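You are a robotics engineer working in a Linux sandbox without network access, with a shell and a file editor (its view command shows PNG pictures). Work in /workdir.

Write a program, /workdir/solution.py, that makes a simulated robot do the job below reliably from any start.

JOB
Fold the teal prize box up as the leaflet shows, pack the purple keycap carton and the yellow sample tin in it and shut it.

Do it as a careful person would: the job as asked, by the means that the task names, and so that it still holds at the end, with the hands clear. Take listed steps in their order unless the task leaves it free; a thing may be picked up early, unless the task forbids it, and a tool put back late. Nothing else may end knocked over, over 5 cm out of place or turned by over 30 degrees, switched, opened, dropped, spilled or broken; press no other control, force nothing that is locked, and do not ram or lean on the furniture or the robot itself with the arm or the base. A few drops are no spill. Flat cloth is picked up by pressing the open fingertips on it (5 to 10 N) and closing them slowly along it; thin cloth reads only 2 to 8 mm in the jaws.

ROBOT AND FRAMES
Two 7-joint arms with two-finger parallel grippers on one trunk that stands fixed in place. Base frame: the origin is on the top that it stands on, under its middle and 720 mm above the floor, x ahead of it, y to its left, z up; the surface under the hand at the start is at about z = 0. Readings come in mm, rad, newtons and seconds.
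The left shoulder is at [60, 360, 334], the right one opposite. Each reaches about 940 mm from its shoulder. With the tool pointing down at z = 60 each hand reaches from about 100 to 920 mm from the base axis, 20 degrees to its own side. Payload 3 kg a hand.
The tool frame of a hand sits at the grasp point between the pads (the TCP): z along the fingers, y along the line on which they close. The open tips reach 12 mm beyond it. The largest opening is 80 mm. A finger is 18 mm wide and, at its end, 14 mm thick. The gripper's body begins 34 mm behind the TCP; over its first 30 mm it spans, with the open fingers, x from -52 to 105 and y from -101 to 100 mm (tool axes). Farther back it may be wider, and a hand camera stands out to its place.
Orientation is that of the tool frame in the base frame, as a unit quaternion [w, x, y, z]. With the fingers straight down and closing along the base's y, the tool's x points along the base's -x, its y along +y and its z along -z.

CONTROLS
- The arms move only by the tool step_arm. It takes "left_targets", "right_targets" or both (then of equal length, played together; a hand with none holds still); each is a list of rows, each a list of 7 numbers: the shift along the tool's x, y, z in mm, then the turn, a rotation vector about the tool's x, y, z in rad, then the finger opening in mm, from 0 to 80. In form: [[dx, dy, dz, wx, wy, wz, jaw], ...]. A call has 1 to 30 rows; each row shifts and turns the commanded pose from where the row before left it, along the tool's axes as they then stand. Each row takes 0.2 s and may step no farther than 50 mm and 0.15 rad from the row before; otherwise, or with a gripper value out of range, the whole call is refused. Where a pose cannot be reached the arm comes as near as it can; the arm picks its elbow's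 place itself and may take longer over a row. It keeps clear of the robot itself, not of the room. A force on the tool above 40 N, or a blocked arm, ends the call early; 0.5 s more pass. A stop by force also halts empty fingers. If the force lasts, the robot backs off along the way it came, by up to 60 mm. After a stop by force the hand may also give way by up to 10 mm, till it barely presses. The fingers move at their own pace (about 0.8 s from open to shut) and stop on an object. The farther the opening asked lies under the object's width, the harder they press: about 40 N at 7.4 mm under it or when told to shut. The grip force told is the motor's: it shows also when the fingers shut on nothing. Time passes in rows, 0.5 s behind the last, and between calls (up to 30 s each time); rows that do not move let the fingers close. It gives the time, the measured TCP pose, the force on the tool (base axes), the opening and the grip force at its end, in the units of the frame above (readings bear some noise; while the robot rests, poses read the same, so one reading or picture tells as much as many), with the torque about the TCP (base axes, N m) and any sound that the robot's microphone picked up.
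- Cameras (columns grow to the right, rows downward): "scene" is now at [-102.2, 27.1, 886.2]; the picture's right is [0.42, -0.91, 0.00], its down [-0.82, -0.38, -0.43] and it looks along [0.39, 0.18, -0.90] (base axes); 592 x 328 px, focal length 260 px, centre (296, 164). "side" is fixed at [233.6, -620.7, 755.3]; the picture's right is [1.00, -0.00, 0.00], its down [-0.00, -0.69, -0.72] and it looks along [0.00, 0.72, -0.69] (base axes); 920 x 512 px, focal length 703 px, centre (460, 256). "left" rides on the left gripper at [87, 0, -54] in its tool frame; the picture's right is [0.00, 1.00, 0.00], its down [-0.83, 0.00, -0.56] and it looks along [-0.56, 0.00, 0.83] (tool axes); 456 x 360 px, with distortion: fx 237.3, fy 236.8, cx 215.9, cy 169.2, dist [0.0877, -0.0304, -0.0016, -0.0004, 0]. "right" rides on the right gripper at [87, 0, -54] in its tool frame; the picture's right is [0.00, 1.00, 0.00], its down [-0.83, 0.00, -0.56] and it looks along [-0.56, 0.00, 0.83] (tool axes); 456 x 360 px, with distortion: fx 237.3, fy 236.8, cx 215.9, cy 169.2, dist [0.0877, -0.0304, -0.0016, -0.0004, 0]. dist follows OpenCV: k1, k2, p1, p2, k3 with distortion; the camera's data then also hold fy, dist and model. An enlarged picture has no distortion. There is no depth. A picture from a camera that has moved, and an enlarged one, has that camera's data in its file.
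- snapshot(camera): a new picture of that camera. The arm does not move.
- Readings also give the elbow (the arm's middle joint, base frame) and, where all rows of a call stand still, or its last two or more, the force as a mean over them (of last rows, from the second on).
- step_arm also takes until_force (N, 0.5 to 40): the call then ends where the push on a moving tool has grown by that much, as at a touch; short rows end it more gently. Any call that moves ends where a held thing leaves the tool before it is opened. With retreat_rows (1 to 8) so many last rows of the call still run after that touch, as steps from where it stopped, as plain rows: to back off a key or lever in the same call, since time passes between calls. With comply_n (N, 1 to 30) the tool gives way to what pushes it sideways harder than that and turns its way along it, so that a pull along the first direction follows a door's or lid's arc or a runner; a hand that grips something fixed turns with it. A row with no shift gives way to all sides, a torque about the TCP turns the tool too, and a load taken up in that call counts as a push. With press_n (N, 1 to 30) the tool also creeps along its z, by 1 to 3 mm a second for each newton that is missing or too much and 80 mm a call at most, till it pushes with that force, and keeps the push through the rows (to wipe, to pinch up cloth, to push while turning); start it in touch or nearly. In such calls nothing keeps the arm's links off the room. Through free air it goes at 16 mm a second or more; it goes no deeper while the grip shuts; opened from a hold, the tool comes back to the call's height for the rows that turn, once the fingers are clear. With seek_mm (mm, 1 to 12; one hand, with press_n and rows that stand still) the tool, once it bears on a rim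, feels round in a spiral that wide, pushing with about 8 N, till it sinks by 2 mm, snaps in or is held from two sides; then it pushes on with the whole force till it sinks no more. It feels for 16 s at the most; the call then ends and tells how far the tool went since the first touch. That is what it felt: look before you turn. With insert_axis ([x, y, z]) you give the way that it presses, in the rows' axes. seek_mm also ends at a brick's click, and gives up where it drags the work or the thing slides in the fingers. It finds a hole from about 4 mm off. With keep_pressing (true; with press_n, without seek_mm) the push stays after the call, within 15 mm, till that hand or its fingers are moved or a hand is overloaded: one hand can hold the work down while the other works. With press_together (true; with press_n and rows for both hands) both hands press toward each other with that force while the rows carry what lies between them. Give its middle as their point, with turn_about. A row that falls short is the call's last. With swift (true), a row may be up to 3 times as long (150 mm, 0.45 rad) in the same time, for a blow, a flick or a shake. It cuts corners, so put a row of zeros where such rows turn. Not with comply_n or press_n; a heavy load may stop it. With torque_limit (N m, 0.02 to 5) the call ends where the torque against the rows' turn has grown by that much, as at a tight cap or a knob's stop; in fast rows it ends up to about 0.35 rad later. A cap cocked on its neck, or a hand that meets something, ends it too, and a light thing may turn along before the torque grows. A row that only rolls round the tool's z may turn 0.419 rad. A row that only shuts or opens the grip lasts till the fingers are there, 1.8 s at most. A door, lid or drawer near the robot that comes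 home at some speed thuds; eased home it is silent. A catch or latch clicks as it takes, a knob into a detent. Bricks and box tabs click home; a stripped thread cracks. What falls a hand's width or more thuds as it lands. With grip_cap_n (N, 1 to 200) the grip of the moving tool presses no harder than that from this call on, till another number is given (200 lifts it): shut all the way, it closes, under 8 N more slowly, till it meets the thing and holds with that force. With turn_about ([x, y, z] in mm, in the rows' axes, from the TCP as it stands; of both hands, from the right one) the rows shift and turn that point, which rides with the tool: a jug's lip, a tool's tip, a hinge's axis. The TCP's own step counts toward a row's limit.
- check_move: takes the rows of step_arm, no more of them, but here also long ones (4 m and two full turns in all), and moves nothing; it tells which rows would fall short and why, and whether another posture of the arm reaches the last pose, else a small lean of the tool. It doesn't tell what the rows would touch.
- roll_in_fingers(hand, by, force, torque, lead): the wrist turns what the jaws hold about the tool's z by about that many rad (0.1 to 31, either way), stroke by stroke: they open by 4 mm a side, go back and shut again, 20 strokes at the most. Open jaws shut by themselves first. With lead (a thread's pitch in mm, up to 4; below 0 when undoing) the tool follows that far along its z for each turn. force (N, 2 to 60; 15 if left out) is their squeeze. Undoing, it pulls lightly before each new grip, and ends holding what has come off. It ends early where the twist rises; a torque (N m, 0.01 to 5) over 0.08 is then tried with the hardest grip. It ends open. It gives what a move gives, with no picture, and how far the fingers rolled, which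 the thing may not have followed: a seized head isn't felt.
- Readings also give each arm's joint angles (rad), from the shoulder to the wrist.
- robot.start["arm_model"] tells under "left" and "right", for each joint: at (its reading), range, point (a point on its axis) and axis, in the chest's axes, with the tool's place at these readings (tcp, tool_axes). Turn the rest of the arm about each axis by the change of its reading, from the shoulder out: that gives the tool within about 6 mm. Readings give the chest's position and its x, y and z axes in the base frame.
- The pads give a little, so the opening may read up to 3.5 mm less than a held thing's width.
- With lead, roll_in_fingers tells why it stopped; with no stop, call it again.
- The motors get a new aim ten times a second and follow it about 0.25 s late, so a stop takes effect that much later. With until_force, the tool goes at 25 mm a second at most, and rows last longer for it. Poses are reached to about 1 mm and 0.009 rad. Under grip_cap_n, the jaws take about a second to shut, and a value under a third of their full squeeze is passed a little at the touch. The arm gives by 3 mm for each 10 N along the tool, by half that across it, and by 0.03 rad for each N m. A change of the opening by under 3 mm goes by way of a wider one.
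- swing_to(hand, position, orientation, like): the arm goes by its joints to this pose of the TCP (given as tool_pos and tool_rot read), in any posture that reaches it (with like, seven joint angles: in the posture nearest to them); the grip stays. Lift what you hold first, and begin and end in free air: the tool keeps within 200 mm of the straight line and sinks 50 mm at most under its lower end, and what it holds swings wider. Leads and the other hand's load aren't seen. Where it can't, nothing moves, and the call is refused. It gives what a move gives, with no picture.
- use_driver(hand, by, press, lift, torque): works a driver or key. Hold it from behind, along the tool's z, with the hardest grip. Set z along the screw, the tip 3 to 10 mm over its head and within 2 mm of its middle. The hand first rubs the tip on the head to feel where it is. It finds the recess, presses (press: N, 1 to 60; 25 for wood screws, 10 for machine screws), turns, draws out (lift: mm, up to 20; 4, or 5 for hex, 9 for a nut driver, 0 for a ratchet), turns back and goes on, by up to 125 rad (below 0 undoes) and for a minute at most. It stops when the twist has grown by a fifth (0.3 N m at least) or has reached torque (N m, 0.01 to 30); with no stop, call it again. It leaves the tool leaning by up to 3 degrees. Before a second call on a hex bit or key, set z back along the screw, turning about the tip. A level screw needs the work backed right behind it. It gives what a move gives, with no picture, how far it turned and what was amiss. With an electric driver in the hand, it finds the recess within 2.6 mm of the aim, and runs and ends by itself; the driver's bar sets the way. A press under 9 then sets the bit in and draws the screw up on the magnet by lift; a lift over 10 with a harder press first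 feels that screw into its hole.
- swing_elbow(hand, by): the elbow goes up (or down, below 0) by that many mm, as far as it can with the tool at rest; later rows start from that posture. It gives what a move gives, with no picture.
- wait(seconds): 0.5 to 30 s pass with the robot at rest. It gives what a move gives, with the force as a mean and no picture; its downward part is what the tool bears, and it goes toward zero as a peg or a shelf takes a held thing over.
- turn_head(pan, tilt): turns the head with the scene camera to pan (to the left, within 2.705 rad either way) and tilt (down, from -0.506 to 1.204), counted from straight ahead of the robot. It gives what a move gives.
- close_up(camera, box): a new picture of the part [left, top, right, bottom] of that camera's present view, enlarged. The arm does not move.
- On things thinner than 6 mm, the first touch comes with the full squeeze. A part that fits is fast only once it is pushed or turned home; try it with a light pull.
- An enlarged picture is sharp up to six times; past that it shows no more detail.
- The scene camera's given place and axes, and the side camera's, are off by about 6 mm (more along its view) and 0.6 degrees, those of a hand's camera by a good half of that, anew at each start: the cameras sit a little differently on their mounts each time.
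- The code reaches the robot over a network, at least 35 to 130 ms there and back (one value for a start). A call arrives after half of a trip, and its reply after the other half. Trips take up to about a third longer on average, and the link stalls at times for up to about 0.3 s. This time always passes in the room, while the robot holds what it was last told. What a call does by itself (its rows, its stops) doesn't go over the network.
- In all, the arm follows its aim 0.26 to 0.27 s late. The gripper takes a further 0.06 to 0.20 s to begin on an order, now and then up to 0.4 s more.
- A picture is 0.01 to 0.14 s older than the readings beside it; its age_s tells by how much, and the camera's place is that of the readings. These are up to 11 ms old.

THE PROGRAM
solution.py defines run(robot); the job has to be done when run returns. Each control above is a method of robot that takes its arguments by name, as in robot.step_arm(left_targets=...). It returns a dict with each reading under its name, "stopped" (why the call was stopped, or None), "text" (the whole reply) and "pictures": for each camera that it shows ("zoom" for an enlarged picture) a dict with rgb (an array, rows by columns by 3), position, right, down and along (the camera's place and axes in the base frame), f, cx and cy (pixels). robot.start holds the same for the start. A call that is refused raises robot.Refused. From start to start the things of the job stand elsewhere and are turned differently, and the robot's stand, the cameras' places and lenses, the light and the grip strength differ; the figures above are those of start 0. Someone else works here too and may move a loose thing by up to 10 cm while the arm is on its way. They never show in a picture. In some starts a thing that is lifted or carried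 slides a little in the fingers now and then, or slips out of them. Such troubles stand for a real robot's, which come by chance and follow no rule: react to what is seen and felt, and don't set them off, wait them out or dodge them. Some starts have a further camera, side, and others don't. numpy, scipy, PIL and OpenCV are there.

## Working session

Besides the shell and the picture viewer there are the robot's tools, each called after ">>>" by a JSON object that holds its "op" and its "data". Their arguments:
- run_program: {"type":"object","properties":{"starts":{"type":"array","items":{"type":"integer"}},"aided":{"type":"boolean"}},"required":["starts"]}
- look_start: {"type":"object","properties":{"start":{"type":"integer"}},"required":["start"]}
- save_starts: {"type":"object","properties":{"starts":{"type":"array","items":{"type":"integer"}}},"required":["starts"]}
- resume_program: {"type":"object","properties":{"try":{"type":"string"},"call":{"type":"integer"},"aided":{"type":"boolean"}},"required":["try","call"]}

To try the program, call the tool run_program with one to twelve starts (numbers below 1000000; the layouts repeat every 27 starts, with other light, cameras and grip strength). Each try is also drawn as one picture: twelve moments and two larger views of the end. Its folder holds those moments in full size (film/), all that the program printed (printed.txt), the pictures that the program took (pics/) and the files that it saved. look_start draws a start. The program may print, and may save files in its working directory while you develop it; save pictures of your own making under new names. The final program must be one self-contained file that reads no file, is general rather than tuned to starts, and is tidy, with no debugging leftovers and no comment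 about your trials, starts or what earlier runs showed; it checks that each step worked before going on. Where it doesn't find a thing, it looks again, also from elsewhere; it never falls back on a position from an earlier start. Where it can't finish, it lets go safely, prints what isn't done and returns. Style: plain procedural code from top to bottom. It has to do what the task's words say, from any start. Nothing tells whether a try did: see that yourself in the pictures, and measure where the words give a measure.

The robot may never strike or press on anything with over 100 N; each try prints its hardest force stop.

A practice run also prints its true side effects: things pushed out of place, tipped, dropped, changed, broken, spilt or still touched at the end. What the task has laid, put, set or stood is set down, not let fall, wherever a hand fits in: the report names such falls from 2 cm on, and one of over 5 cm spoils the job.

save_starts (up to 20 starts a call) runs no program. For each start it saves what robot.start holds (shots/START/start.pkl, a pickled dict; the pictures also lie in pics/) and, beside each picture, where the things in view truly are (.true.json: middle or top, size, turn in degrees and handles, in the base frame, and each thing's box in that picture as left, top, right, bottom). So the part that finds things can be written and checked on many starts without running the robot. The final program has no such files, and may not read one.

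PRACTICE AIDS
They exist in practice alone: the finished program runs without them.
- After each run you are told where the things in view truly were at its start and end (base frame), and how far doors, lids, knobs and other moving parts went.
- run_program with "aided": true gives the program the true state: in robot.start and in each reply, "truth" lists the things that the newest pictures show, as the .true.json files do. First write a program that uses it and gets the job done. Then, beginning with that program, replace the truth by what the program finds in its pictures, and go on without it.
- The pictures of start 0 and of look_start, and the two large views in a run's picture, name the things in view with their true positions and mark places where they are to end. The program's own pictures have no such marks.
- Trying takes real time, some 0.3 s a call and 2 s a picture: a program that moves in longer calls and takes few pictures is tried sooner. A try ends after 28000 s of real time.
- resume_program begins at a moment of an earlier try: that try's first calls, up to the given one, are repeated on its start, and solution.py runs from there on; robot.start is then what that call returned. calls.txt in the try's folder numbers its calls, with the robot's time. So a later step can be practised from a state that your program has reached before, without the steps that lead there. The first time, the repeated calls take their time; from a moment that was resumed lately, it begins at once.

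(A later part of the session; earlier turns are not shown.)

```bash
cd /workdir && cat src/d3_room.py src/g_run.py
```

```text
# ---------------------------------------------------------------- seeing the room

PRIZES = {'purple keycap carton': {'colour': 'purple', 'size': np.array([50., 95.]), 'across': -32.},
          'yellow sample tin': {'colour': 'yellow', 'size': np.array([48., 78.]), 'across': 34.5}}
DRAWINGS = [(u, w) for w in (236, 151) for u in (-150, -50, 50, 150)] + [(-155, 62), (-27, 60), (127, 56)]
MARGINS = [(u, w) for w in (236, 151) for u in (-205, -100, 0, 100, 205)] + [
    (u, w) for w in (275, 195, 107) for u in (-150, -50, 50, 150)] + [(-95, 60), (45, 60), (80, 60), (185, 56)]


def local_cells(pose):
    """Each cell of the map in the axes of a thing."""
    return np.moveaxis((CELLS - pose * [1, 1, 0]) @ pose_axes(pose), -1, 0)[:2]


def cells_under_box():
    mask = np.zeros(SHAPE[:2], 'u1')
    for name, (R, t) in panel_frames(state['bends']).items():
        corners = placed(state['pose'], PANELS[name]['outline'] @ R.T + t)
        cv2.fillPoly(mask, [np.round((corners - CORNER)[:, 1::-1] / CELL).astype('i4')], 1)
    return mask > 0


def find_leaflet(views):
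    """Heights of the leaflet on its stand, which is told by the pattern of its drawings."""
    drawings, margins = (np.array([(u, 0.485 * w - 99, 0.875 * w) for u, w in spots]) for spots in (DRAWINGS, MARGINS))
    pose = best_match(views, 'pale', drawings, margins, poses_around(np.array([250., 0, 0]), 550, 25, 175, 10))[0]
    drawings, margins = ((points[:, None] + [(0, 0, 0), (16, 0, 0), (-16, 0, 0), (0, 5, 9), (0, -5, -9)]).reshape(-1, 3)
                         for points in (drawings, margins))
    near = [poses_around(pose + placed(pose * UP, shift * U), 25, 5, 10, 2.5) for shift in (-100, -50, 0, 50, 100)]
    pose, score = best_match(views, 'pale', drawings, margins, np.vstack(near))
    state['leaflet'] = pose, score  #D
    u, v = local_cells(pose)
    return np.clip(1.9 * (v + 106), 0, 272) * (np.abs(u) < 218) * (v < 104) * (score > 0.3)


def find_prize(views, name, within):
    """The pose of a prize in a part of the map, or None."""
    colour, half = PRIZES[name]['colour'], PRIZES[name]['size'] / 2
    rim = np.array([(a, b) for a in np.linspace(-1, 1, 5) for b in np.linspace(-1, 1, 9) if max(abs(a), abs(b)) == 1])

    def rings(*gaps):
        return np.array([[*point, 15.5] for gap in gaps for point in rim * (half + gap)])

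    spots = CELLS[within & ndimage.binary_dilation((votes(views, colour, CELLS + 15 * UP) > 0).any(0))]
    if len(spots) == 0:
        return None
    poses = (spots[:, None] + np.outer(np.radians(np.arange(0, 180, 15)), UP)).reshape(-1, 3)
    pose = best_match(views, colour, rings(-7), rings(12, 30), poses, 0.55)[0]
    for reach in (9, 3):
        pose, score = best_match(views, colour, rings(-1, -3, -6), rings(1.5, 4, 7, 10), poses_around(pose, reach, reach / 4, reach, reach / 4), 0.3)
    state['score'] = score  #D
    return pose if score > 0.15 else None


def find_table(views, covered):
    """The table top: the convex shape round the box and the plain grey that goes on from it."""
    plain = ndimage.binary_opening((votes(views, 'plain', CELLS) > 0).any(0), iterations=3)
    parts = ndimage.label(plain | ndimage.binary_dilation(covered, iterations=3))[0]
    top = np.isin(parts, parts[covered]) & plain | ndimage.binary_erosion(covered, iterations=6)
    hull = cv2.convexHull(np.argwhere(top)[:, ::-1].astype('i4'))
    return cv2.fillConvexPoly(np.zeros(SHAPE[:2], 'u1'), hull, 1) > 0


def find_other_things(views, within):
    """Heights of whatever else lies on the table: all the space that no view can see through, if it shows some colour."""
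    for view in views:
        box = ndimage.binary_dilation(silhouette(view, state['pose'], state['bends']) & (view['pale'] > 0), iterations=2)
        view['bare'] = ndimage.binary_opening(view['plain'] > 0, iterations=2) | box
    heights = np.zeros(SHAPE[:2])
    for z in range(0, 100, 10):
        seen = votes(views, 'bare', CELLS + (z + 3) * UP)
        heights[within & (seen.max(0) < 1) & (seen.min(0) < 0) & (heights >= z)] = z + 10
    parts = ndimage.label(ndimage.binary_opening(heights > 0, iterations=2))[0]
    coloured = (parts > 0) & np.isin(parts, parts[(votes(views, 'vivid', CELLS + 10 * UP) > 0).any(0)])
    things = ndimage.binary_fill_holes(ndimage.binary_closing(coloured, iterations=2))
    return ndimage.grey_dilation(np.maximum(ndimage.grey_closing(heights, 7), 10) * things, 3)


def cells_within(pose, size):
    u, v = local_cells(pose)
    return (np.abs(u) < size[0] / 2) & (np.abs(v) < size[1] / 2)


def update_map(with_prizes=True):
    heights = state['heights'].copy()
    if with_prizes:
        heights[cells_within(state['board'], (166, 166))] = 8
        for name, pose in state['prizes'].items():
            heights[cells_within(pose, PRIZES[name]['size'] + 8)] = 25
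    map_room(heights, state['table top'])


# ---------------------------------------------------------------- looking

TOUR = np.array([[0.1, -0.8, 0., 2.45, 0., 1.5, -1.47], [0.45, -0.2, 0., 2., 0., 1.35, -2.75], [-0.8, -0.23, 0., 2., 0., 1.35, -3.3]])


def picture(camera):
    return view_of(camera, state['robot'].snapshot(camera=camera))


def close_up(points):
    """An enlarged picture of these points from the head."""
    pixels = project(state['overview'], points)[0]
    size = np.array(state['overview']['clear'].shape[::-1])
    low = np.clip(pixels.min(0) - 14, 0, size - 60)
    return view_of('scene', state['robot'].close_up(camera='scene', box=[*low.tolist(), *np.clip(pixels.max(0) + 14, low + 60, size).tolist()]))


def tour(variant):
    """Pictures of the table from the head and from high postures of the free hands. Each variant looks from elsewhere."""
    views = []
    park()
    for pan in (0.5 * variant, -0.5 * variant, 0.) if variant else (0.,):
        note(state['robot'].turn_head(pan=pan, tilt=1.2))
        views.append(picture('scene'))
    state['overview'] = views[-1]
    for hand in free_hands():
        for q in TOUR + variant * np.array([-0.12, 0, 0, 0, 0, 0, 0.9]):
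            travel({hand: q})
            views.append(picture(hand))
        park()
    return views


def survey():
    """Find the box, the prizes, the table and what else is on it, and learn how the cameras sit on their mounts."""
    map_room(270. * (CELLS[..., 0] > 380), np.ones(SHAPE[:2], bool))
    for hand in HANDS:
        rise(hand, 400)
    views = []
    for variant in range(3):
        views += tour(variant)
        if make_out_room(views):
            return update_map()
    raise Trouble('the box or a prize is not to be found')


def make_out_room(views):
    balance_whites(views)
    state['heights'] = find_leaflet(views)
    for view in views:
        hide_tall_things(view)
    fit = max((fit_box(views, search_box(views, {}, poses), {}, 30, True) for poses in np.split(POSES[::2, ::2], 4, 2)),
              key=lambda fit: fit['share'])
    if fit['share'] < 0.75:
        return False
    state['pose'], state['mounts'] = fit['pose'], fit['mounts']
    views = [mounted(view, fit['mounts']) for view in views]
    tin = find_prize(views, 'yellow sample tin', np.ones(SHAPE[:2], bool))
    carton = None if tin is None else find_prize(views, 'purple keycap carton', cells_within(tin, (380, 300)))
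    if carton is None:
        return False
    state['prizes'] = dict(zip(PRIZES, (carton, tin)))
    state['board'] = np.append((carton + tin)[:2] / 2, np.arctan2(*(tin - carton)[1::-1]))
    state['board'] += placed(state['board'] * UP, -12 * V)
    state['table top'] = find_table(views, cells_under_box())
    others = find_other_things(views, state['table top'] & ~cells_within(state['board'], (190, 190)))
    state['heights'] = np.maximum(state['heights'], others)
    return True


def take_pose(pose, trust):
    """Take a newly seen pose of the box. If it is near the known one, both count."""
    change = np.append((pose - state['pose'])[:2], wrapped(pose[2] - state['pose'][2]))
    state['pose'] = state['pose'] + change * (trust if pose_distance(pose, state['pose']) < 9 else 1)


def fit_outcome(views, pose, bends, outcomes):
    """Fit the box to the views with the best of these changes to its folding angles. The raised lid may have sunk a little."""
    for doubt in (20, 8, 8):
        outcome = best_outcome(views, pose, bends, outcomes)
        fit = fit_box(views, pose, bends | outcome, doubt)
        pose = fit['pose']
        if bends.get('back wall') and 'back wall' not in outcome:
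            bends = bends | {'back wall': (bends['back wall'] + fit['bends']['back wall']) / 2}
    trace_look('park', fit, views, outcome)  #D
    return dict(fit, bends=bends | outcome)


def fit_any_change(views, outcomes, reach, swing):
    """Fit the box with one of these outcomes. If the outline does not fit well, it has moved, or another crease was bent."""
    fit = fit_outcome(views, state['pose'], state['bends'], outcomes)
    if fit['share'] < 0.8:
        pose = search_box(views, state['bends'] | outcomes[0], poses_around(state['pose'], reach, 20, swing, 10))
        fit = max(fit, fit_outcome(views, pose, state['bends'], outcomes), key=lambda fit: fit['share'])
    if not 0.3 < fit['share'] < 0.8:
        return fit
    loose = [name for name in PANELS if name != 'floor' and not (name in LOCKED and fit['bends'].get('wall top') == 90)]
    changes = [{name: angle} for name in loose for angle in np.arange(-49. if 'ear' in name else 0., 100, 7)]
    other = fit_outcome(views, fit['pose'], fit['bends'], [{}, *changes])
    return max(fit, dict(other, share=other['share'] - 0.12), key=lambda fit: fit['share'])


def see_box(outcomes=({},), views=(), in_doubt=False):
    """Get the arms out of the way and find the box again, and which of these sets of folding angles it has come to.

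    The worse the outline fits, the farther the box seems to have moved, and the less of a fold is seen, the more views are taken.
    """
    park()
    views = [close_up(placed(state['pose'], np.vstack([rim_points(state['bends'] | outcome) for outcome in ({}, outcomes[0])]))), *views]
    for attempt, enough in enumerate((0.75, 0.75, 0.65, 0.55)):
        if attempt:
            views = views + (tour(attempt - 2) if attempt > 1 else [picture('scene')])
        fit = fit_any_change(views, outcomes, 140 if attempt else 60, 20 + 50 * attempt)
        fits = fit['share'] > enough - 0.12 * (pose_distance(fit['pose'], state['pose']) < 8) and fit['length'] > 300
        if fits and (attempt > 1 or not in_doubt and is_shown(views, fit)):
            take_pose(fit['pose'], 0.65)
            state['bends'] = fit['bends']
            return views
        if attempt == 0 and fit['share'] < 0.5:
            views = views[:1]
    raise Trouble('the box is not to be found')


def check_box(hands):
    """Look at the box once more from the hands above it."""
    views = [picture(hand) for hand in hands]
    fit = fit_box(views, state['pose'], state['bends'], 10)
    trace_look('hover', fit, views)  #D
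    if fit['length'] > 100 and fit['share'] < 0.45 or pose_distance(fit['pose'], state['pose']) > 20:
        raise Trouble('the box is not where it was')
    take_pose(fit['pose'], 0.5 if fit['length'] > 600 else 0.25)


def see_prize(name, views):
    """Find a prize again, in these views or else from farther round."""
    for attempt in range(4):
        pose = find_prize(views, name, state['table top'] & (state['heights'] == 0))
        if pose is not None:
            return pose
        views = views + (tour(attempt - 1) if attempt else [picture('scene')])
    raise Trouble('the %s is not to be found' % name)


# ---------------------------------------------------------------- the job

SIDES = ['left side', 'right side']
EARS = ['left front ear', 'right front ear', 'left back ear', 'right back ear']
WINGS = ['left lid wing', 'right lid wing']
STAGES = [SIDES, EARS, ['front wall'], ['inner wall'], ['back wall'], WINGS + ['lid flap'], *[[name] for name in PRIZES], ['lid']]
ENOUGH = {**dict.fromkeys(SIDES, 70), **dict.fromkeys(EARS, 62), **dict.fromkeys(WINGS, 82),
          'front wall': 14, 'inner wall': 88, 'back wall': 10, 'lid flap': 42, 'lid': 86}


def is_done(name):
    """Whether a step is done. The back wall only needs its crease for now, as it is raised for good with the lid."""
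    if name in PRIZES:
        return name not in state['prizes']
    if name == 'back wall' and any(map(is_done, WINGS + ['lid flap'])):
        return True
    if name == 'front wall' and is_creased(state['bends']):
        return True
    if name == 'lid' and not state['lid home']:
        return False
    return state['bends'].get(name, 0) >= ENOUGH[name] or any(is_done(ear) for ear in EARS if PANELS[ear]['parent'] == name)


def step_for(name):
    """What a step asks of the hands, the function that does it, and the folding angles that it may end at, the expected first."""
    bends = state['bends']

    def angles(expected):
        return [{name: angle} for angle in (expected, *np.arange(-48. if name in EARS else 0., expected + 5, 4))]

    if name in PRIZES:
        return dict(put_step(name), act=put_in, outcomes=[{}])
    if name in EARS:
        return dict(ear_step(name, bends), act=fold_ear, outcomes=angles(85))
    if name == 'front wall':
        return dict(tip_step(name, 52, [(48, 25), (48, 12), (48, 38), (20, 25), (20, 12)], bends), act=tip_tray, outcomes=angles(23))
    if name == 'back wall':
        return dict(tip_step(name, 79, [(-42, 25), (-42, 40), (-10, 28), (-42, 10), (-10, 12), (25, 28), (25, 12)], bends),
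                    act=tip_tray, outcomes=angles(20))
    if name == 'inner wall':
        shut = dict.fromkeys(LOCKED, 90.)
        sprung = [{**shut, **bends, 'front wall': front, 'wall top': 0.55 * bend, name: 0.45 * bend}
                  for front in np.arange(10., 90, 8) for bend in np.arange(0., 151, 15)]
        return dict(roll_step(bends), act=roll_front, outcomes=[shut | {name: 80.}, *sprung], latched=[shut])
    if name == 'lid':
        ajar = [{'back wall': 89., name: lid, 'lid flap': 85.} for lid in (93., 84., 76.)]
        ajar += [{'back wall': back, name: lid, 'lid flap': 56.} for back in np.arange(26., 91, 8) for lid in np.arange(0., 81, 10)
                 if back < 52 and lid < 55 or lid > 35]
        return dict(lid_step(bends), act=shut_lid, outcomes=[*ajar, {}])
    peak, rest = (147, 83) if name in SIDES else (168, 94) if name in WINGS else (108, 57)
    return dict(flat_step(name, peak, bends), act=fold_flat, outcomes=angles(rest))


def lid_blocked(name, poses):
    """For a step that presses the lid onto the table, the share of the way ahead of the lid's end that is not free."""
    if name == 'back wall':
        things, length = state['ground'], 36
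    elif name in WINGS + ['lid flap']:
        things, length = signed_distance(state['heights'] > 0), 6
    else:
        return np.zeros(len(poses))
    end = rim_points(state['bends'] | {'back wall': 0.})[:, 1].max()
    ahead = np.array([[(u, end + v, 0) for u in range(-68, 69, 34)] for v in np.linspace(0.2, 1, 5) * length])
    return (lookup(things, placed(poses, ahead)).min(-1) < 0).mean(-1)


def rate(name, step, poses):
    """Scores and plans for a step at these poses of the box; no panel that it raises may lie under the robot's stand."""
    rim = step.get('raised', rim_points({**state['bends'], name: state['bends'].get(name, 0) + 15}))
    rim = placed(poses, rim[rim[:, 2] > 4])
    free = np.nonzero(np.where(rim[..., 2] > 240, lookup(state['space'], rim) - 35, lookup(state['stand'], rim)).min(-1) > -4)[0]
    found = dict(zip(free, assignments(step, poses[free]))) if len(free) else {}
    blocked = lid_blocked(name, poses)
    return [(found[i][0] - 20 * blocked[i], found[i][1]) if i in found else (-99., None) for i in range(len(poses))]


def choose_place(steps, shunned):
    """A pose of the grid that is easy to get to and serves these steps well, and the best of their scores there.

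    If a quick search finds none that is good, the likeliest poses are gone through one by one.
    """
    effort, before, room = pose_graph(state['bends'])
    poses = POSES.reshape(-1, 3)
    price = effort / (50 if is_flat() else 150) + np.clip(20 - room, 0, None) / 3
    for pose in shunned:
        price[pose_distance(poses, pose) < 45] += 8
    free = np.nonzero((room > 3) & np.isfinite(effort))[0]
    free = free[np.argsort(price[free] / 2 - state['random'].gumbel(size=len(free)))]
    scores = np.full((len(steps), len(poses)), -99.)

    def values():
        return scores.max(0) + 4 * (scores > 12).sum(0) - price

    def good_enough():
        return scores[:, values().argmax()].max() > 14

    for batch in np.split(free, [400, 1000, 2000, 3500, 5000])[:-1]:
        if len(batch) and not good_enough():
            scores[:, batch] = [[score for score, plan in rate(name, step, poses[batch])] for name, step in steps.items()]
    likely = np.minimum(scores, HALF_WAY + 2) - price / 2 + state['random'].gumbel(0, 1.5, scores.shape)
    for k, i in zip(*np.unravel_index(np.argsort(-likely.ravel())[:90], scores.shape)):
        if scores[k, i] > -99 and not good_enough():
            scores[k, i] = rate(*list(steps.items())[k], poses[[i]])[0][0]
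    best = np.where(scores.max(0) > -10, values(), -np.inf).argmax()
    if scores[:, best].max() <= -10:
        raise Trouble('there is no place where the arms could work on the box')
    log('PLACE', poses[best] * [1, 1, 57.3], 'score %.0f effort %.0f room %.0f free %d good %d' % (scores[:, best].max(), effort[best], room[best], len(free), (scores > 0).sum()))  #D
    return best, scores[:, best].max()


def place_prize(name, views):
    """Note where a prize now is, or strike it off if it lies in the box."""
    state['prizes'][name] = pose = see_prize(name, views)
    if (np.abs((pose - state['pose']) * [1, 1, 0] @ pose_axes(state['pose']))[:2] < [75, 60]).all():
        del state['prizes'][name]
    update_map()


def carry_out(name, step, plan):
    """Try a step once, then look at what came of it."""
    clicks, outcomes, in_doubt = state['clicks'], [{}], False
    try:
        if name in PRIZES and not state['held']:
            pick_up(name, step['pick'])
        take_places(plan)
        outcomes = step['outcomes']
        step['act'](plan)
        leave_places(plan)
    except Trouble as why:
        print('%s: %s' % (name, why))
        back_off(plan['worker']['hand'])
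        in_doubt = len(outcomes) > 1
    views = [picture(role['hand']) for role in plan.values()]
    views = see_box(state['clicks'] > clicks and step.get('latched') or outcomes, views, in_doubt)
    if name in PRIZES and not state['held']:
        place_prize(name, views)


def undone():
    """The steps that are still to do, stage by stage."""
    stages = [[name for name in names if not is_done(name)] for names in STAGES]
    return [names for names in stages if names]


def work_through():
    """Do the steps of a stage in whichever order suits. Where the arms cannot get at any of them, slide the box first."""
    tries, goal, wanted, failed, shunned = state['tries'], None, 10., [], []
    for turn in range(100):
        if not undone():
            return
        steps = {name: step_for(name) for name in undone()[0] if tries[name] < (12 if name in ('front wall', 'back wall') else 7)}
        if not steps:
            break
        for name, step in steps.items():
            for option in step['worker'] + step.get('holder', []):
                option['cost'] = option.get('cost', 0) + state['random'].normal(0, 3 * min(tries[name], 2))
        rated = {name: rate(name, step, state['pose'][None])[0] for name, step in steps.items()}
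        name = max(rated, key=lambda name: rated[name][0])
        score, plan = rated[name]
        score -= 8 * sum(pose_distance(pose, state['pose']) < 45 for pose in failed[1:])
        if goal is not None and pose_distance(POSES.reshape(-1, 3)[goal], state['pose']) < 15:
            goal, wanted, shunned = None, wanted - 6, shunned + [state['pose']]
        if not grips(state['bends'], (0,)):
            wanted = score
        if (not plan or score < wanted) and goal is None:
            goal, best = choose_place(steps, failed[1:] + shunned[1:])
            wanted = min(best - 3, (4 if is_flat() else 12) - 3 * len(shunned))
        if plan and score >= wanted:
            trace_plan(name, score, plan)  #D
            tries[name] += 1
            carry_out(name, steps[name], plan)
            goal, wanted, failed, shunned = None, 10., [] if is_done(name) else failed + [state['pose']], []
            continue
        start = state['pose']
        try:
            slide(way_to(goal, pose_graph(state['bends'])[1]))
        except Trouble as why:
            print('sliding the box: %s' % why)
            back_off()
            start = None
        see_box()
        if start is None or pose_distance(start, state['pose']) < 10:
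            goal, wanted, shunned = None, wanted - 6, shunned + 2 * [POSES.reshape(-1, 3)[goal]]
    raise Trouble('a step would not work')


def do_job():
    """Work through the steps. Where that comes to a halt, look at everything anew and go on, twice at the most."""
    for attempt in range(2):
        try:
            return work_through()
        except Trouble as why:
            print('Looking again, since %s.' % why)
            back_off()
            views = see_box(in_doubt=True)
            for name in [] if state['held'] else list(state['prizes']):
                with suppress(Trouble):
                    place_prize(name, views)
    work_through()


def give_up():
    """Put back a prize that is still in the hand, and get the arms out of the way."""
    back_off()
    held = state['held']
    if held:
        travel({OTHER[held['hand']]: HOME, held['hand']: held['q'][0]})
        set_down(held['hand'], *held['origin'])
        rise(held['hand'])
    park()


def run(robot):
    state.update(robot=robot, random=np.random.default_rng(0), tries=Counter(), clicks=0, held=None, pressing={},
                 pose=np.zeros(3), bends={}, prizes=dict.fromkeys(PRIZES), heights=np.zeros(SHAPE[:2]),
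                 mounts=np.zeros((3, 6)), whites=np.ones((3, 3), 'f4'))
    note(robot.start)
    state['aim'] = {hand: tool_pose(hand) for hand in HANDS}
    state['jaw'], state['lid home'] = dict.fromkeys(HANDS, 80.), False
    state['passed'], state['refused'], state['missed'] = ({hand: [] for hand in HANDS} for _ in range(3))
    try:
        survey()
        do_job()
        print('The box is folded, packed and shut.')
    except (Trouble, robot.Refused) as why:
        print('Not finished, since %s. Not done: %s.' % (why, ', '.join(sum(undone(), []))))
        try:
            give_up()
        except (Trouble, robot.Refused) as why:
            print('The arms could not be put away, since %s.' % why)
```

```bash
cd /workdir && cat src/f_do.py
```

```text
# ---------------------------------------------------------------- working on the box

def at(point):
    return placed(state['pose'], point)


def toward(direction):
    return pose_axes(state['pose']) @ direction


def touch(hand, shift, force=2.):
    """Move slowly until something is felt; returns where the tool then is."""
    if not move(hand, [aim(hand)[0] + shift], step=0.8, until_force=force):
        raise Trouble('the %s hand felt nothing where it should have' % hand)
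    return tool_pose(hand)[0]


def take_places(plan):
    """Bring the hands over their work, and hold the card down with the holding one."""
    goals = {role['hand']: role['q'][0] for role in sorted(plan.values(), key=lambda role: -np.abs(role['q'][0] - HOME)[:2].sum())}
    travel({hand: HOME for hand in HANDS if hand not in goals} | goals)
    for role in plan.values():
        move(role['hand'], [on_box(*role['keys'][0])], role.get('jaw', 0))
    check_box(goals)
    if 'holder' not in plan:
        return
    holder = plan['holder']
    hand, (p, R) = holder['hand'], on_box(*holder['keys'][1])
    if holder.get('pinch'):
        pinch(hand, p, R)
    else:
        if holder['arc']:
            move(hand, list(at(np.array(holder['arc']))) + [p + 8 * UP] * 2 + [p + 4 * UP])
            ang('rocked')  #D
        else:
            lower(hand, p + 4 * UP, R)
        touch(hand, -11 * UP, 4)
    keep_pressing(hand, holder.get('press', 26))


def pinch(hand, p, R):
    """Take a standing panel firmly between the fingers."""
    move(hand, [(p - depth * R[:, 2], R) for depth in (36, 24)])
    settle(hand)
    move(hand, [p - depth * R[:, 2] for depth in (10, 3, 0, 0)])
    move(hand, [p] * 5, 0)
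    ang('pinched')  #D
    if not 1.2 < reading(hand, 'opening') < 13:
        raise Trouble('the %s hand did not get hold of the card' % hand)


def leave_places(plan):
    for name in ('worker', 'holder')[:len(plan)]:
        role = plan[name]
        hand = role['hand']
        if role.get('pinch'):
            move(hand, [aim(hand)[0]] * 2, 30)
        if role.get('arc'):
            move(hand, list(at(np.array(role['arc'][::-1]))))
        rise(hand, role['keys'][0][0][2])
        move(hand, [on_box(*role['keys'][0])])


def back_off(first=None):
    """After a mishap, let go of the card and lift the hands clear, beginning with the one named."""
    state['aim'], state['pressing'] = {hand: tool_pose(hand) for hand in HANDS}, {}
    height = hover_over(state['bends'])
    for hand in sorted(HANDS, key=lambda hand: hand != first):
        with suppress(Trouble):
            opening = reading(hand, 'opening')
            if hand in free_hands() and (1 < opening < 40 or opening > state['jaw'][hand] + 2):
                stay(hand, 3, jaw=np.clip(opening + 20, 44, 80))
        try:
            if aim(hand)[0][2] < height - 10:
                rise(hand, height)
        except Trouble:
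            with suppress(Trouble):
                move(hand, [aim(hand)[0] - 30 * aim(hand)[1][:, 2]])


def feel_edge(hand, p, R, out):
    """From p beside the card, feel for its edge just over the table. Returns the tool's place there."""
    lower(hand, p + 3 * UP, R)
    p = p + 1.2 * UP
    move(hand, [p + UP, p, p - out])
    felt = touch(hand, -16 * out + UP * np.clip(p[2] - tool_pose(hand)[0][2], -0.5, 1))
    return aim(hand)[0] + UP * np.clip(TIP + 0.9 - felt[2], -1, 0.5)


def lever_up(role, rest):
    """Squeeze a panel by its edge, lead that up and let it spring back. Returns by how much the edge was felt off its place."""
    hand, part, out = role['hand'], role['part'], toward(role['out'])
    p, R = on_box(*role['keys'][1])

    def edge_at(angle, squeeze):
        return toward(turned(part['axis'], angle) @ ((part['reach'] - squeeze) * part['out'] - 1.5 * UP))

    for attempt in range(3):
        start = feel_edge(hand, p + 2 * attempt * out, R, out) - edge_at(rest, 0)
        error = out * ((start + edge_at(0, 0) - p) @ out + 6)
        log('    edge error', error @ out)  #D
        move(hand, [start + edge_at(rest, squeeze) for squeeze in (2, 4.5, 6.5, 6.5)])
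        move(hand, [start + edge_at(angle, np.interp(angle, [0, 20, 50], [6.5, 8.5, 6.5]))
                    for angle in rest + (50 - rest) * np.linspace(0.1, 1, 11) ** 1.4])
        ang('lifted')  #D
        if reading(hand, 'contact_force') @ out > 2.5:
            move(hand, [start + edge_at(angle, (angle - 50) / 4.7) for angle in np.linspace(50, 22, 6)] + [start + edge_at(22, -9)])
            ang('rest')  #D
            return error
        rest = max(rest, 4)
    raise Trouble('the fingers slip off the edge')


def fold_flat(plan):
    """Raise a flat panel, get the fingers behind it, and push it over far enough for it to stay up."""
    role = plan['worker']
    hand, part, peak, leaning = role['hand'], role['part'], role['peak'], role['keys'][3][1]
    rest, error = state['bends'].get(role['name'], 0.), 0.

    def behind(angle, gap=0.):
        lap = np.interp(angle, [22, 60, 125, 170], [8, 15, 15, 6])
        p, R = on_box(against(part, angle, leaning, lap) + gap * part['out'], leaning)
        return p + error, R

    if rest < 25:
        rest, error = 22., lever_up(role, max(rest - 4, 0))
    else:
        lower(hand, *behind(rest, 16))
    move(hand, [behind(rest, 7), behind(rest, 2)], step=8)
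    move(hand, [behind(angle, -1) for angle in np.arange(rest, 70, 4)] + [
        behind(angle) for angle in (*np.arange(max(rest, 74), peak - 18, 6), *np.linspace(peak - 15, peak, 6))])
    ang('peak')  #D
    pause(7)
    rest = 0.65 * (peak - 16) - 12
    move(hand, [behind(angle) for angle in np.linspace(peak, rest, 7)] + [behind(rest, 8)])
    move(hand, [(aim(hand)[0] + 40 * UP, on_box(*role['keys'][1])[1])])
    ang('done')  #D


def best_grip(way):
    """The hand, grip and posture that take the box farthest along a row of poses."""
    options = grips(state['bends'])
    best = (-99., None)
    for hand in free_hands():
        found = ways(hand, options, way[:1], 80).get(0)
        if found is None:
            continue
        other = chain(OTHER[hand], HOME)[2]
        p, R = (np.array([options[i]['keys'][1][k] for i in found['choice']]) for k in (0, 1))
        spots = np.array([options[i]['spot'] for i in found['choice']])
        above = np.array([options[i]['keys'][0][0] for i in found['choice']])
        q, room = found['q'][:, 1], np.minimum(found['room'], ball_gap(found['balls'], other).min(-1) - 4).clip(None, ROOMY)
        for count, pose in enumerate(way[1:], 2):
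            q = follow(hand, q, placed(pose, p), pose_axes(pose) @ R)
            free, balls = freedom(hand, q)
            room = np.min([room, free, ball_gap(balls, other) - 4, lookup(state['table'], placed(pose, spots)) - 20], 0)
            free, balls = freedom(hand, follow(hand, q, placed(pose, above), pose_axes(pose) @ R))
            lifted = np.minimum(free, ball_gap(balls, other) - 4)
            score = 40 * count / len(way) + 10 * (count == len(way)) + np.minimum(room, lifted) - found['cost'] / 2
            score[np.minimum(room, lifted) < 3] = -99
            i = score.argmax()
            if score[i] > best[0]:
                best = score[i], dict(options[found['choice'][i]], hand=hand, q=found['q'][i], way=way[:count])
    if best[1] is None:
        raise Trouble('no hand can take hold of the box to slide it')
    return best[1]


def slide(way):
    """Slide the box some way along a row of poses, by a standing panel or, while it is flat, by pressing on it."""
    flat = is_flat()
    role = best_grip(way[:6] if flat else way)
    hand, way, (p, R) = role['hand'], role['way'], role['keys'][1]
    log('SLIDE', hand, role.get('name', role['spot']), len(way), way[-1] * [1, 1, 57.3])  #D
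    travel({OTHER[hand]: HOME, hand: role['q'][0]})
    move(hand, [on_box(*role['keys'][0])], role.get('jaw', 40))
    check_box([hand])
    if flat:
        lower(hand, *on_box(p + 4 * UP, R))
        touch(hand, -11 * UP)
        press = {'press_n': 15, 'insert_axis': (-R[2]).tolist()}
        stay(hand, 3, **press)
        for pose in way[1:]:
            move(hand, [(np.append(placed(pose, p)[:2], aim(hand)[0][2]), pose_axes(pose) @ R)], step=4, turn=0.03, **press)
            state['pose'] = pose
        lag = np.clip(np.degrees(way[-1, 2] - way[0, 2]), -5, 5)
        move(hand, [(aim(hand)[0], turned(UP, lag) @ aim(hand)[1])], turn=0.03, **press)
    else:
        pinch(hand, *on_box(p, R))
        poses = [(placed(pose, p + 2 * UP), pose_axes(pose) @ R) for pose in (state['pose'], *way[1:])]
        try:
            move(hand, poses + [poses[-1][0] - 2 * UP] * 2, step=25, turn=0.1)
        finally:
            axes = aim(hand)[1] @ R.T
            state['pose'] = np.append((aim(hand)[0] - axes @ p)[:2], np.arctan2(axes[1, 0], axes[0, 0]))
        move(hand, [aim(hand)[0]] * 3, 30)
    rise(hand)
    ang('let go')  #D


def fold_ear(plan):
    """Take an ear loosely between the fingers and swing it round its crease, far enough for it to stay."""
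    role = plan['worker']
    hand, rest = role['hand'], state['bends'].get(role['name'], 0.)

    def arc(start, end):
        return [on_box(*on_ear(role['name'], angle, role['facing'])) for angle in np.linspace(start, end, int(abs(end - start) / 7) + 2)]

    p, R = arc(rest, rest)[0]
    lower(hand, p, R)
    stay(hand, 3)
    move(hand, [p] * 4, 5.5)
    ang('forked')  #D
    move(hand, arc(rest, 148))
    pause(5)
    ang('peak')  #D
    move(hand, arc(148, 86))
    move(hand, [aim(hand)[0]] * 2, 22)
    ang('done')  #D


def tip_tray(plan):
    """Tip the tray onto a wall and set it down again, which leaves that wall raised."""
    role = plan['worker']
    hand, (p, R) = role['hand'], role['keys'][1]
    pinch(hand, *on_box(p, R))
    way = [on_box(*tipped(role['name'], p, R, angle)) for angle in np.linspace(0, role['peak'], 20)]
    try:
        move(hand, way)
        ang('tipped')  #D
    finally:
        reached = np.argmin([np.linalg.norm(spot - aim(hand)[0]) for spot, axes in way])
        if reading(hand, 'opening') > 1.2:
            move(hand, way[reached:8:-1])
            if 'holder' in plan:
                rise(plan['holder']['hand'])
            move(hand, way[min(reached, 8)::-1])
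    ang('back')  #D
    stay(hand, 2, jaw=30)
    ang('done')  #D


def roll_front(plan):
    """Roll the front wall, its top and the inner wall over the ears, then pinch, press and smooth them till the tabs click."""
    role = plan['worker']
    hand, R, clicks = role['hand'], on_box(*role['keys'][1])[1], state['clicks']

    def shifted(p, S=role['keys'][1][1]):
        return on_box(p + role['shift'], S)

    def astride(jaw):
        return at(np.array([0, -77.5 + jaw / 2, 12 + TIP]) + role['shift'])

    above, beside, against_side = at(np.array(role['nudge']))
    move(hand, [(above, R)])
    lower(hand, beside, R)
    move(hand, [against_side] * 3, step=4)
    ang('nudged')  #D
    move(hand, [beside], step=6)
    move(hand, [above, on_box(*role['keys'][0])])
    ang('nudge off')  #D
    way = [shifted(*pose) for pose in role['way']]
    lower(hand, *way[0])
    move(hand, [way[0][0] + k * (way[1][0] - way[0][0]) for k in (0.3, 0.6)])
    if is_creased(state['bends']):
        ang('behind')  #D
        move(hand, way[1:])
        ang('hooked')  #D
        for jaw in (58, 36):
            move(hand, [shifted(*astride_front(90, 30, jaw, role['facing']))] * 2)
            stay(hand, 2, jaw=jaw)
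        ang('narrowed')  #D
        move(hand, [shifted(*astride_front(90, lean, 36, role['facing'])) for lean in range(25, -1, -5)] + [astride(36)], step=4)
    else:
        arc = [pusher(np.array([0, -55 + 37 * np.cos(a), 57 - 37 * np.sin(a)])) for a in np.radians(np.arange(0, 53, 4))]
        move(hand, way[1:] + [shifted(p) for p in (*arc, *np.linspace(arc[-1], pusher(np.array([0, -35., 12])), 6))])
    ang('rolled')  #D
    if 'rolled' in SABOTAGE and state['tries']['inner wall'] == 1:  #D
        raise Trouble('sabotage')  #D
    for jaw in (44, 26):
        move(hand, [astride(jaw)] * 3, jaw)
    for attempt in range(4):
        move(hand, [astride(14)] * 6, 0)
        ang('pinched')  #D
        if 'pinched' in SABOTAGE and state['tries']['inner wall'] == 1:  #D
            pause(5)  #D
            raise Trouble('sabotage')  #D
        move(hand, [astride(10)] * 5, 8)
        ang('light')  #D
        with suppress(Trouble):
            stay(hand, 12, press_n=28)
            ang('pressed')  #D
            stay(hand, 3, jaw=26)
            move(hand, [np.append(astride(jaw)[:2], aim(hand)[0][2]) for jaw in np.repeat([10, 17, 23, 27], 4)], press_n=26)
        ang('smoothed')  #D
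        move(hand, [aim(hand)[0] + 14 * UP] * 3, 26)
        settle(hand)
        ang('done')  #D
        if state['clicks'] > clicks:
            return
        move(hand, [astride(26)] * 2, step=4)
    raise Trouble('the tabs do not click')


def make_room(hand, name, pose, R, views):
    """Drag a prize a little way by its top, to where the fingers have most room beside it."""
    taken = (state['heights'] > 0) | cells_under_box() | ~state['table top']
    for other in state['prizes'].keys() - {name}:
        seen = find_prize(views, other, cells_within(pose, (260, 260)))
        taken |= cells_within(state['prizes'][other] if seen is None else seen, PRIZES[other]['size'])
    shifts = np.array([turned(UP, angle) @ (26 * U) for angle in range(0, 360, 30)])
    around = placed(pose, np.array([(u, v, 0.) for u in (-32, 32) for v in (-45, -15, 15, 45)]))
    room = lookup(np.minimum(signed_distance(taken), state['stand']), around + shifts[:, None])
    top = tip_at(pose * [1, 1, 0] + 32 * UP, R)
    free = freedom(hand, follow(hand, np.tile(joints(hand), (len(shifts), 1)), top + shifts, R))[0]
    shift = shifts[np.argmax(np.minimum(room, 20).sum(1) + 8 * np.minimum(free, 0))]
    move(hand, [top + 20 * UP] * 5, 0)
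    move(hand, [top], step=10)
    touch(hand, -22 * UP, 3)
    press = {'press_n': 8, 'insert_axis': (-R[2]).tolist()}
    stay(hand, 3, **press)
    move(hand, [aim(hand)[0] + shift] * 3, step=3, **press)
    ang('dragged')  #D


def pick_up(name, role):
    """Look at a prize from above, feel for what it lies on, and lift it."""
    hand, pose = role['hand'], state['prizes'][name]
    travel({OTHER[hand]: HOME, hand: role['q'][0]})
    (above, R), (p, _) = role['keys']
    views = []
    for higher in (0, 50):
        move(hand, [(placed(pose, above + higher * UP), pose_axes(pose) @ R)], role['jaw'])
        views.append(picture(hand))
        seen = find_prize(views, name, cells_within(pose, (90, 90)))
        trace_prize(name, seen, views)  #D
        if seen is not None:
            break
    else:
        raise Trouble('the %s is not where it was' % name)
    seen[2] = pose[2] + wrapped(2 * (seen[2] - pose[2])) / 2
    if pose_distance(seen * [1, 1, 0.4], pose * [1, 1, 0.4]) > 30:
        raise Trouble('the %s has been moved' % name)
    p, R = placed(seen, p), pose_axes(seen) @ R
    lower(hand, p + 15 * UP, R)
    if touch(hand, -33 * UP, 3)[2] > p[2] - 1.5:
        move(hand, [p + 40 * UP])
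        make_room(hand, name, seen, R, views)
        raise Trouble('the fingers are not beside the %s' % name)
    move(hand, [aim(hand)[0] + GRIP_HEIGHT * UP])
    stay(hand, 1, jaw=0)
    ang('gripped')  #D
    if not holds_prize(hand):
        stay(hand, 1, jaw=role['jaw'])
        raise Trouble('the %s hand did not get hold of the %s' % (hand, name))
    width, length = PRIZES[name]['size']
    corners = np.array([(u * width, v * length, 15.) for u in (-0.4, 0.4) for v in (-0.5, 0, 0.5)])
    state['held'] = dict(role, name=name, origin=(p, R), corners=(placed(seen, corners) - p) @ R)
    move(hand, [aim(hand)[0] + 8 * UP, np.append(p[:2], above[2])], step=15)
    if not holds_prize(hand):
        raise Trouble('the %s slipped out of the fingers' % name)


def set_down(hand, p, R):
    """Lower the held prize till it rests on something near this pose, and let go."""
    if not holds_prize(hand):
        raise Trouble('the prize slipped out of the fingers')
    move(hand, [(p + 70 * UP, R)])
    move(hand, [p + 26 * UP], step=10)
    touch(hand, -36 * UP, 4)
    ang('set down %.1f' % (aim(hand)[0][2] - p[2]))  #D
    state['held'] = None
    stay(hand, 2, jaw=reading(hand, 'opening') + 8)


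def put_in(plan):
    set_down(plan['worker']['hand'], *on_box(*plan['worker']['keys'][1]))


def shut_lid(plan):
    """Push the lid over from behind, back the box up, steer the flap in from the front, and press the lid home."""
    role, rear, front = plan['worker'], plan['worker']['hand'], plan['holder']['hand']
    R, (holding, S) = role['keys'][-1][1], plan['holder']['keys'][1]
    across = holding[0] * U

    def thumb(lid, flap, down):
        return at(on_flap(lid, flap, S, down) + across)

    def lid_to(angle, jaw=LID_JAW):
        move(rear, [at(astride_lid(angle, R, jaw))], jaw, step=2.5)
        ang('lid %d' % angle)  #D

    move(rear, list(at(np.array(role['approach']))), step=20)
    move(rear, list(at(np.array(role['way']))))
    ang(120)  #D
    state['bends'] = state['bends'] | SPRUNG_LID
    if role['fresh']:
        move(rear, [at(astride_lid(36, R))], LID_JAW, step=8)
    lid_to(46, state['jaw'][rear])
    move(front, list(at(holding + np.array([[0, -14, 9], [0, -55, 12], [0, -55, 65]]))))
    settle(front)
    ang('off')  #D
    lid_to(63, state['jaw'][rear])
    flap = min(state['bends']['lid flap'], 65)
    if 'lid' in SABOTAGE and role['fresh']:  #D
        lid_to(75), lid_to(88), lid_to(60)  #D
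        raise Trouble('sabotage')  #D
    for more in (0, 6, 10):
        more -= 20 * ('flap' in SABOTAGE and role['fresh'] and more == 0)  #D
        lid_to(63)
        move(front, [thumb(63, flap - 4, 26) - depth * toward(S[:, 2]) for depth in (22, 12, 6, 0)])
        move(front, [thumb(63, angle, 26) for angle in np.linspace(flap, 104 + more, 15)])
        ang('bent')  #D
        for lid, angle, down, then in ((63, 109 + more, 32, 67), (67, 112 + more, 28, 71), (72, 114 + more, 26, 80), (76, 100, 17, 83)):
            move(front, [thumb(lid, angle, down)], step=3)
            lid_to(then)
        caught = reading(rear, 'contact_force')[2] > 12
        move(front, list(aim(front)[0] + np.array([[0, -4, 0], [0, -9, 1], [0, -25, 5], [0, -25, 45]]) @ pose_axes(state['pose']).T))
        ang('let go')  #D
        if not caught:
            break
        move(front, [at(holding + [0, -55, 65])])
    else:
        lid_to(63)
        raise Trouble('the flap does not go in')
    lid_to(87)
    lid_to(92)
    top = at(tip_at(across + [0, -42, 57], S))
    move(front, [top + 40 * UP, top + 32 * UP])
    move(front, [top + 12 * UP], step=3)
    ang('half')  #D
    move(front, [top - 14 * UP], step=1.5, until_force=14)
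    pause(6)
    state['lid home'] = tool_pose(front)[0][2] < top[2] - 3
    ang('pressed %.1f' % (tool_pose(front)[0] - top)[2])  #D
    move(front, [aim(front)[0] + 15 * UP, aim(front)[0] + 50 * UP])
    move(rear, [aim(rear)[0] + 5 * UP] * 4)
    move(rear, [aim(rear)[0] + (toward(V) + UP) * shift for shift in (3, 8, 25)])
    ang('clear')  #D
```

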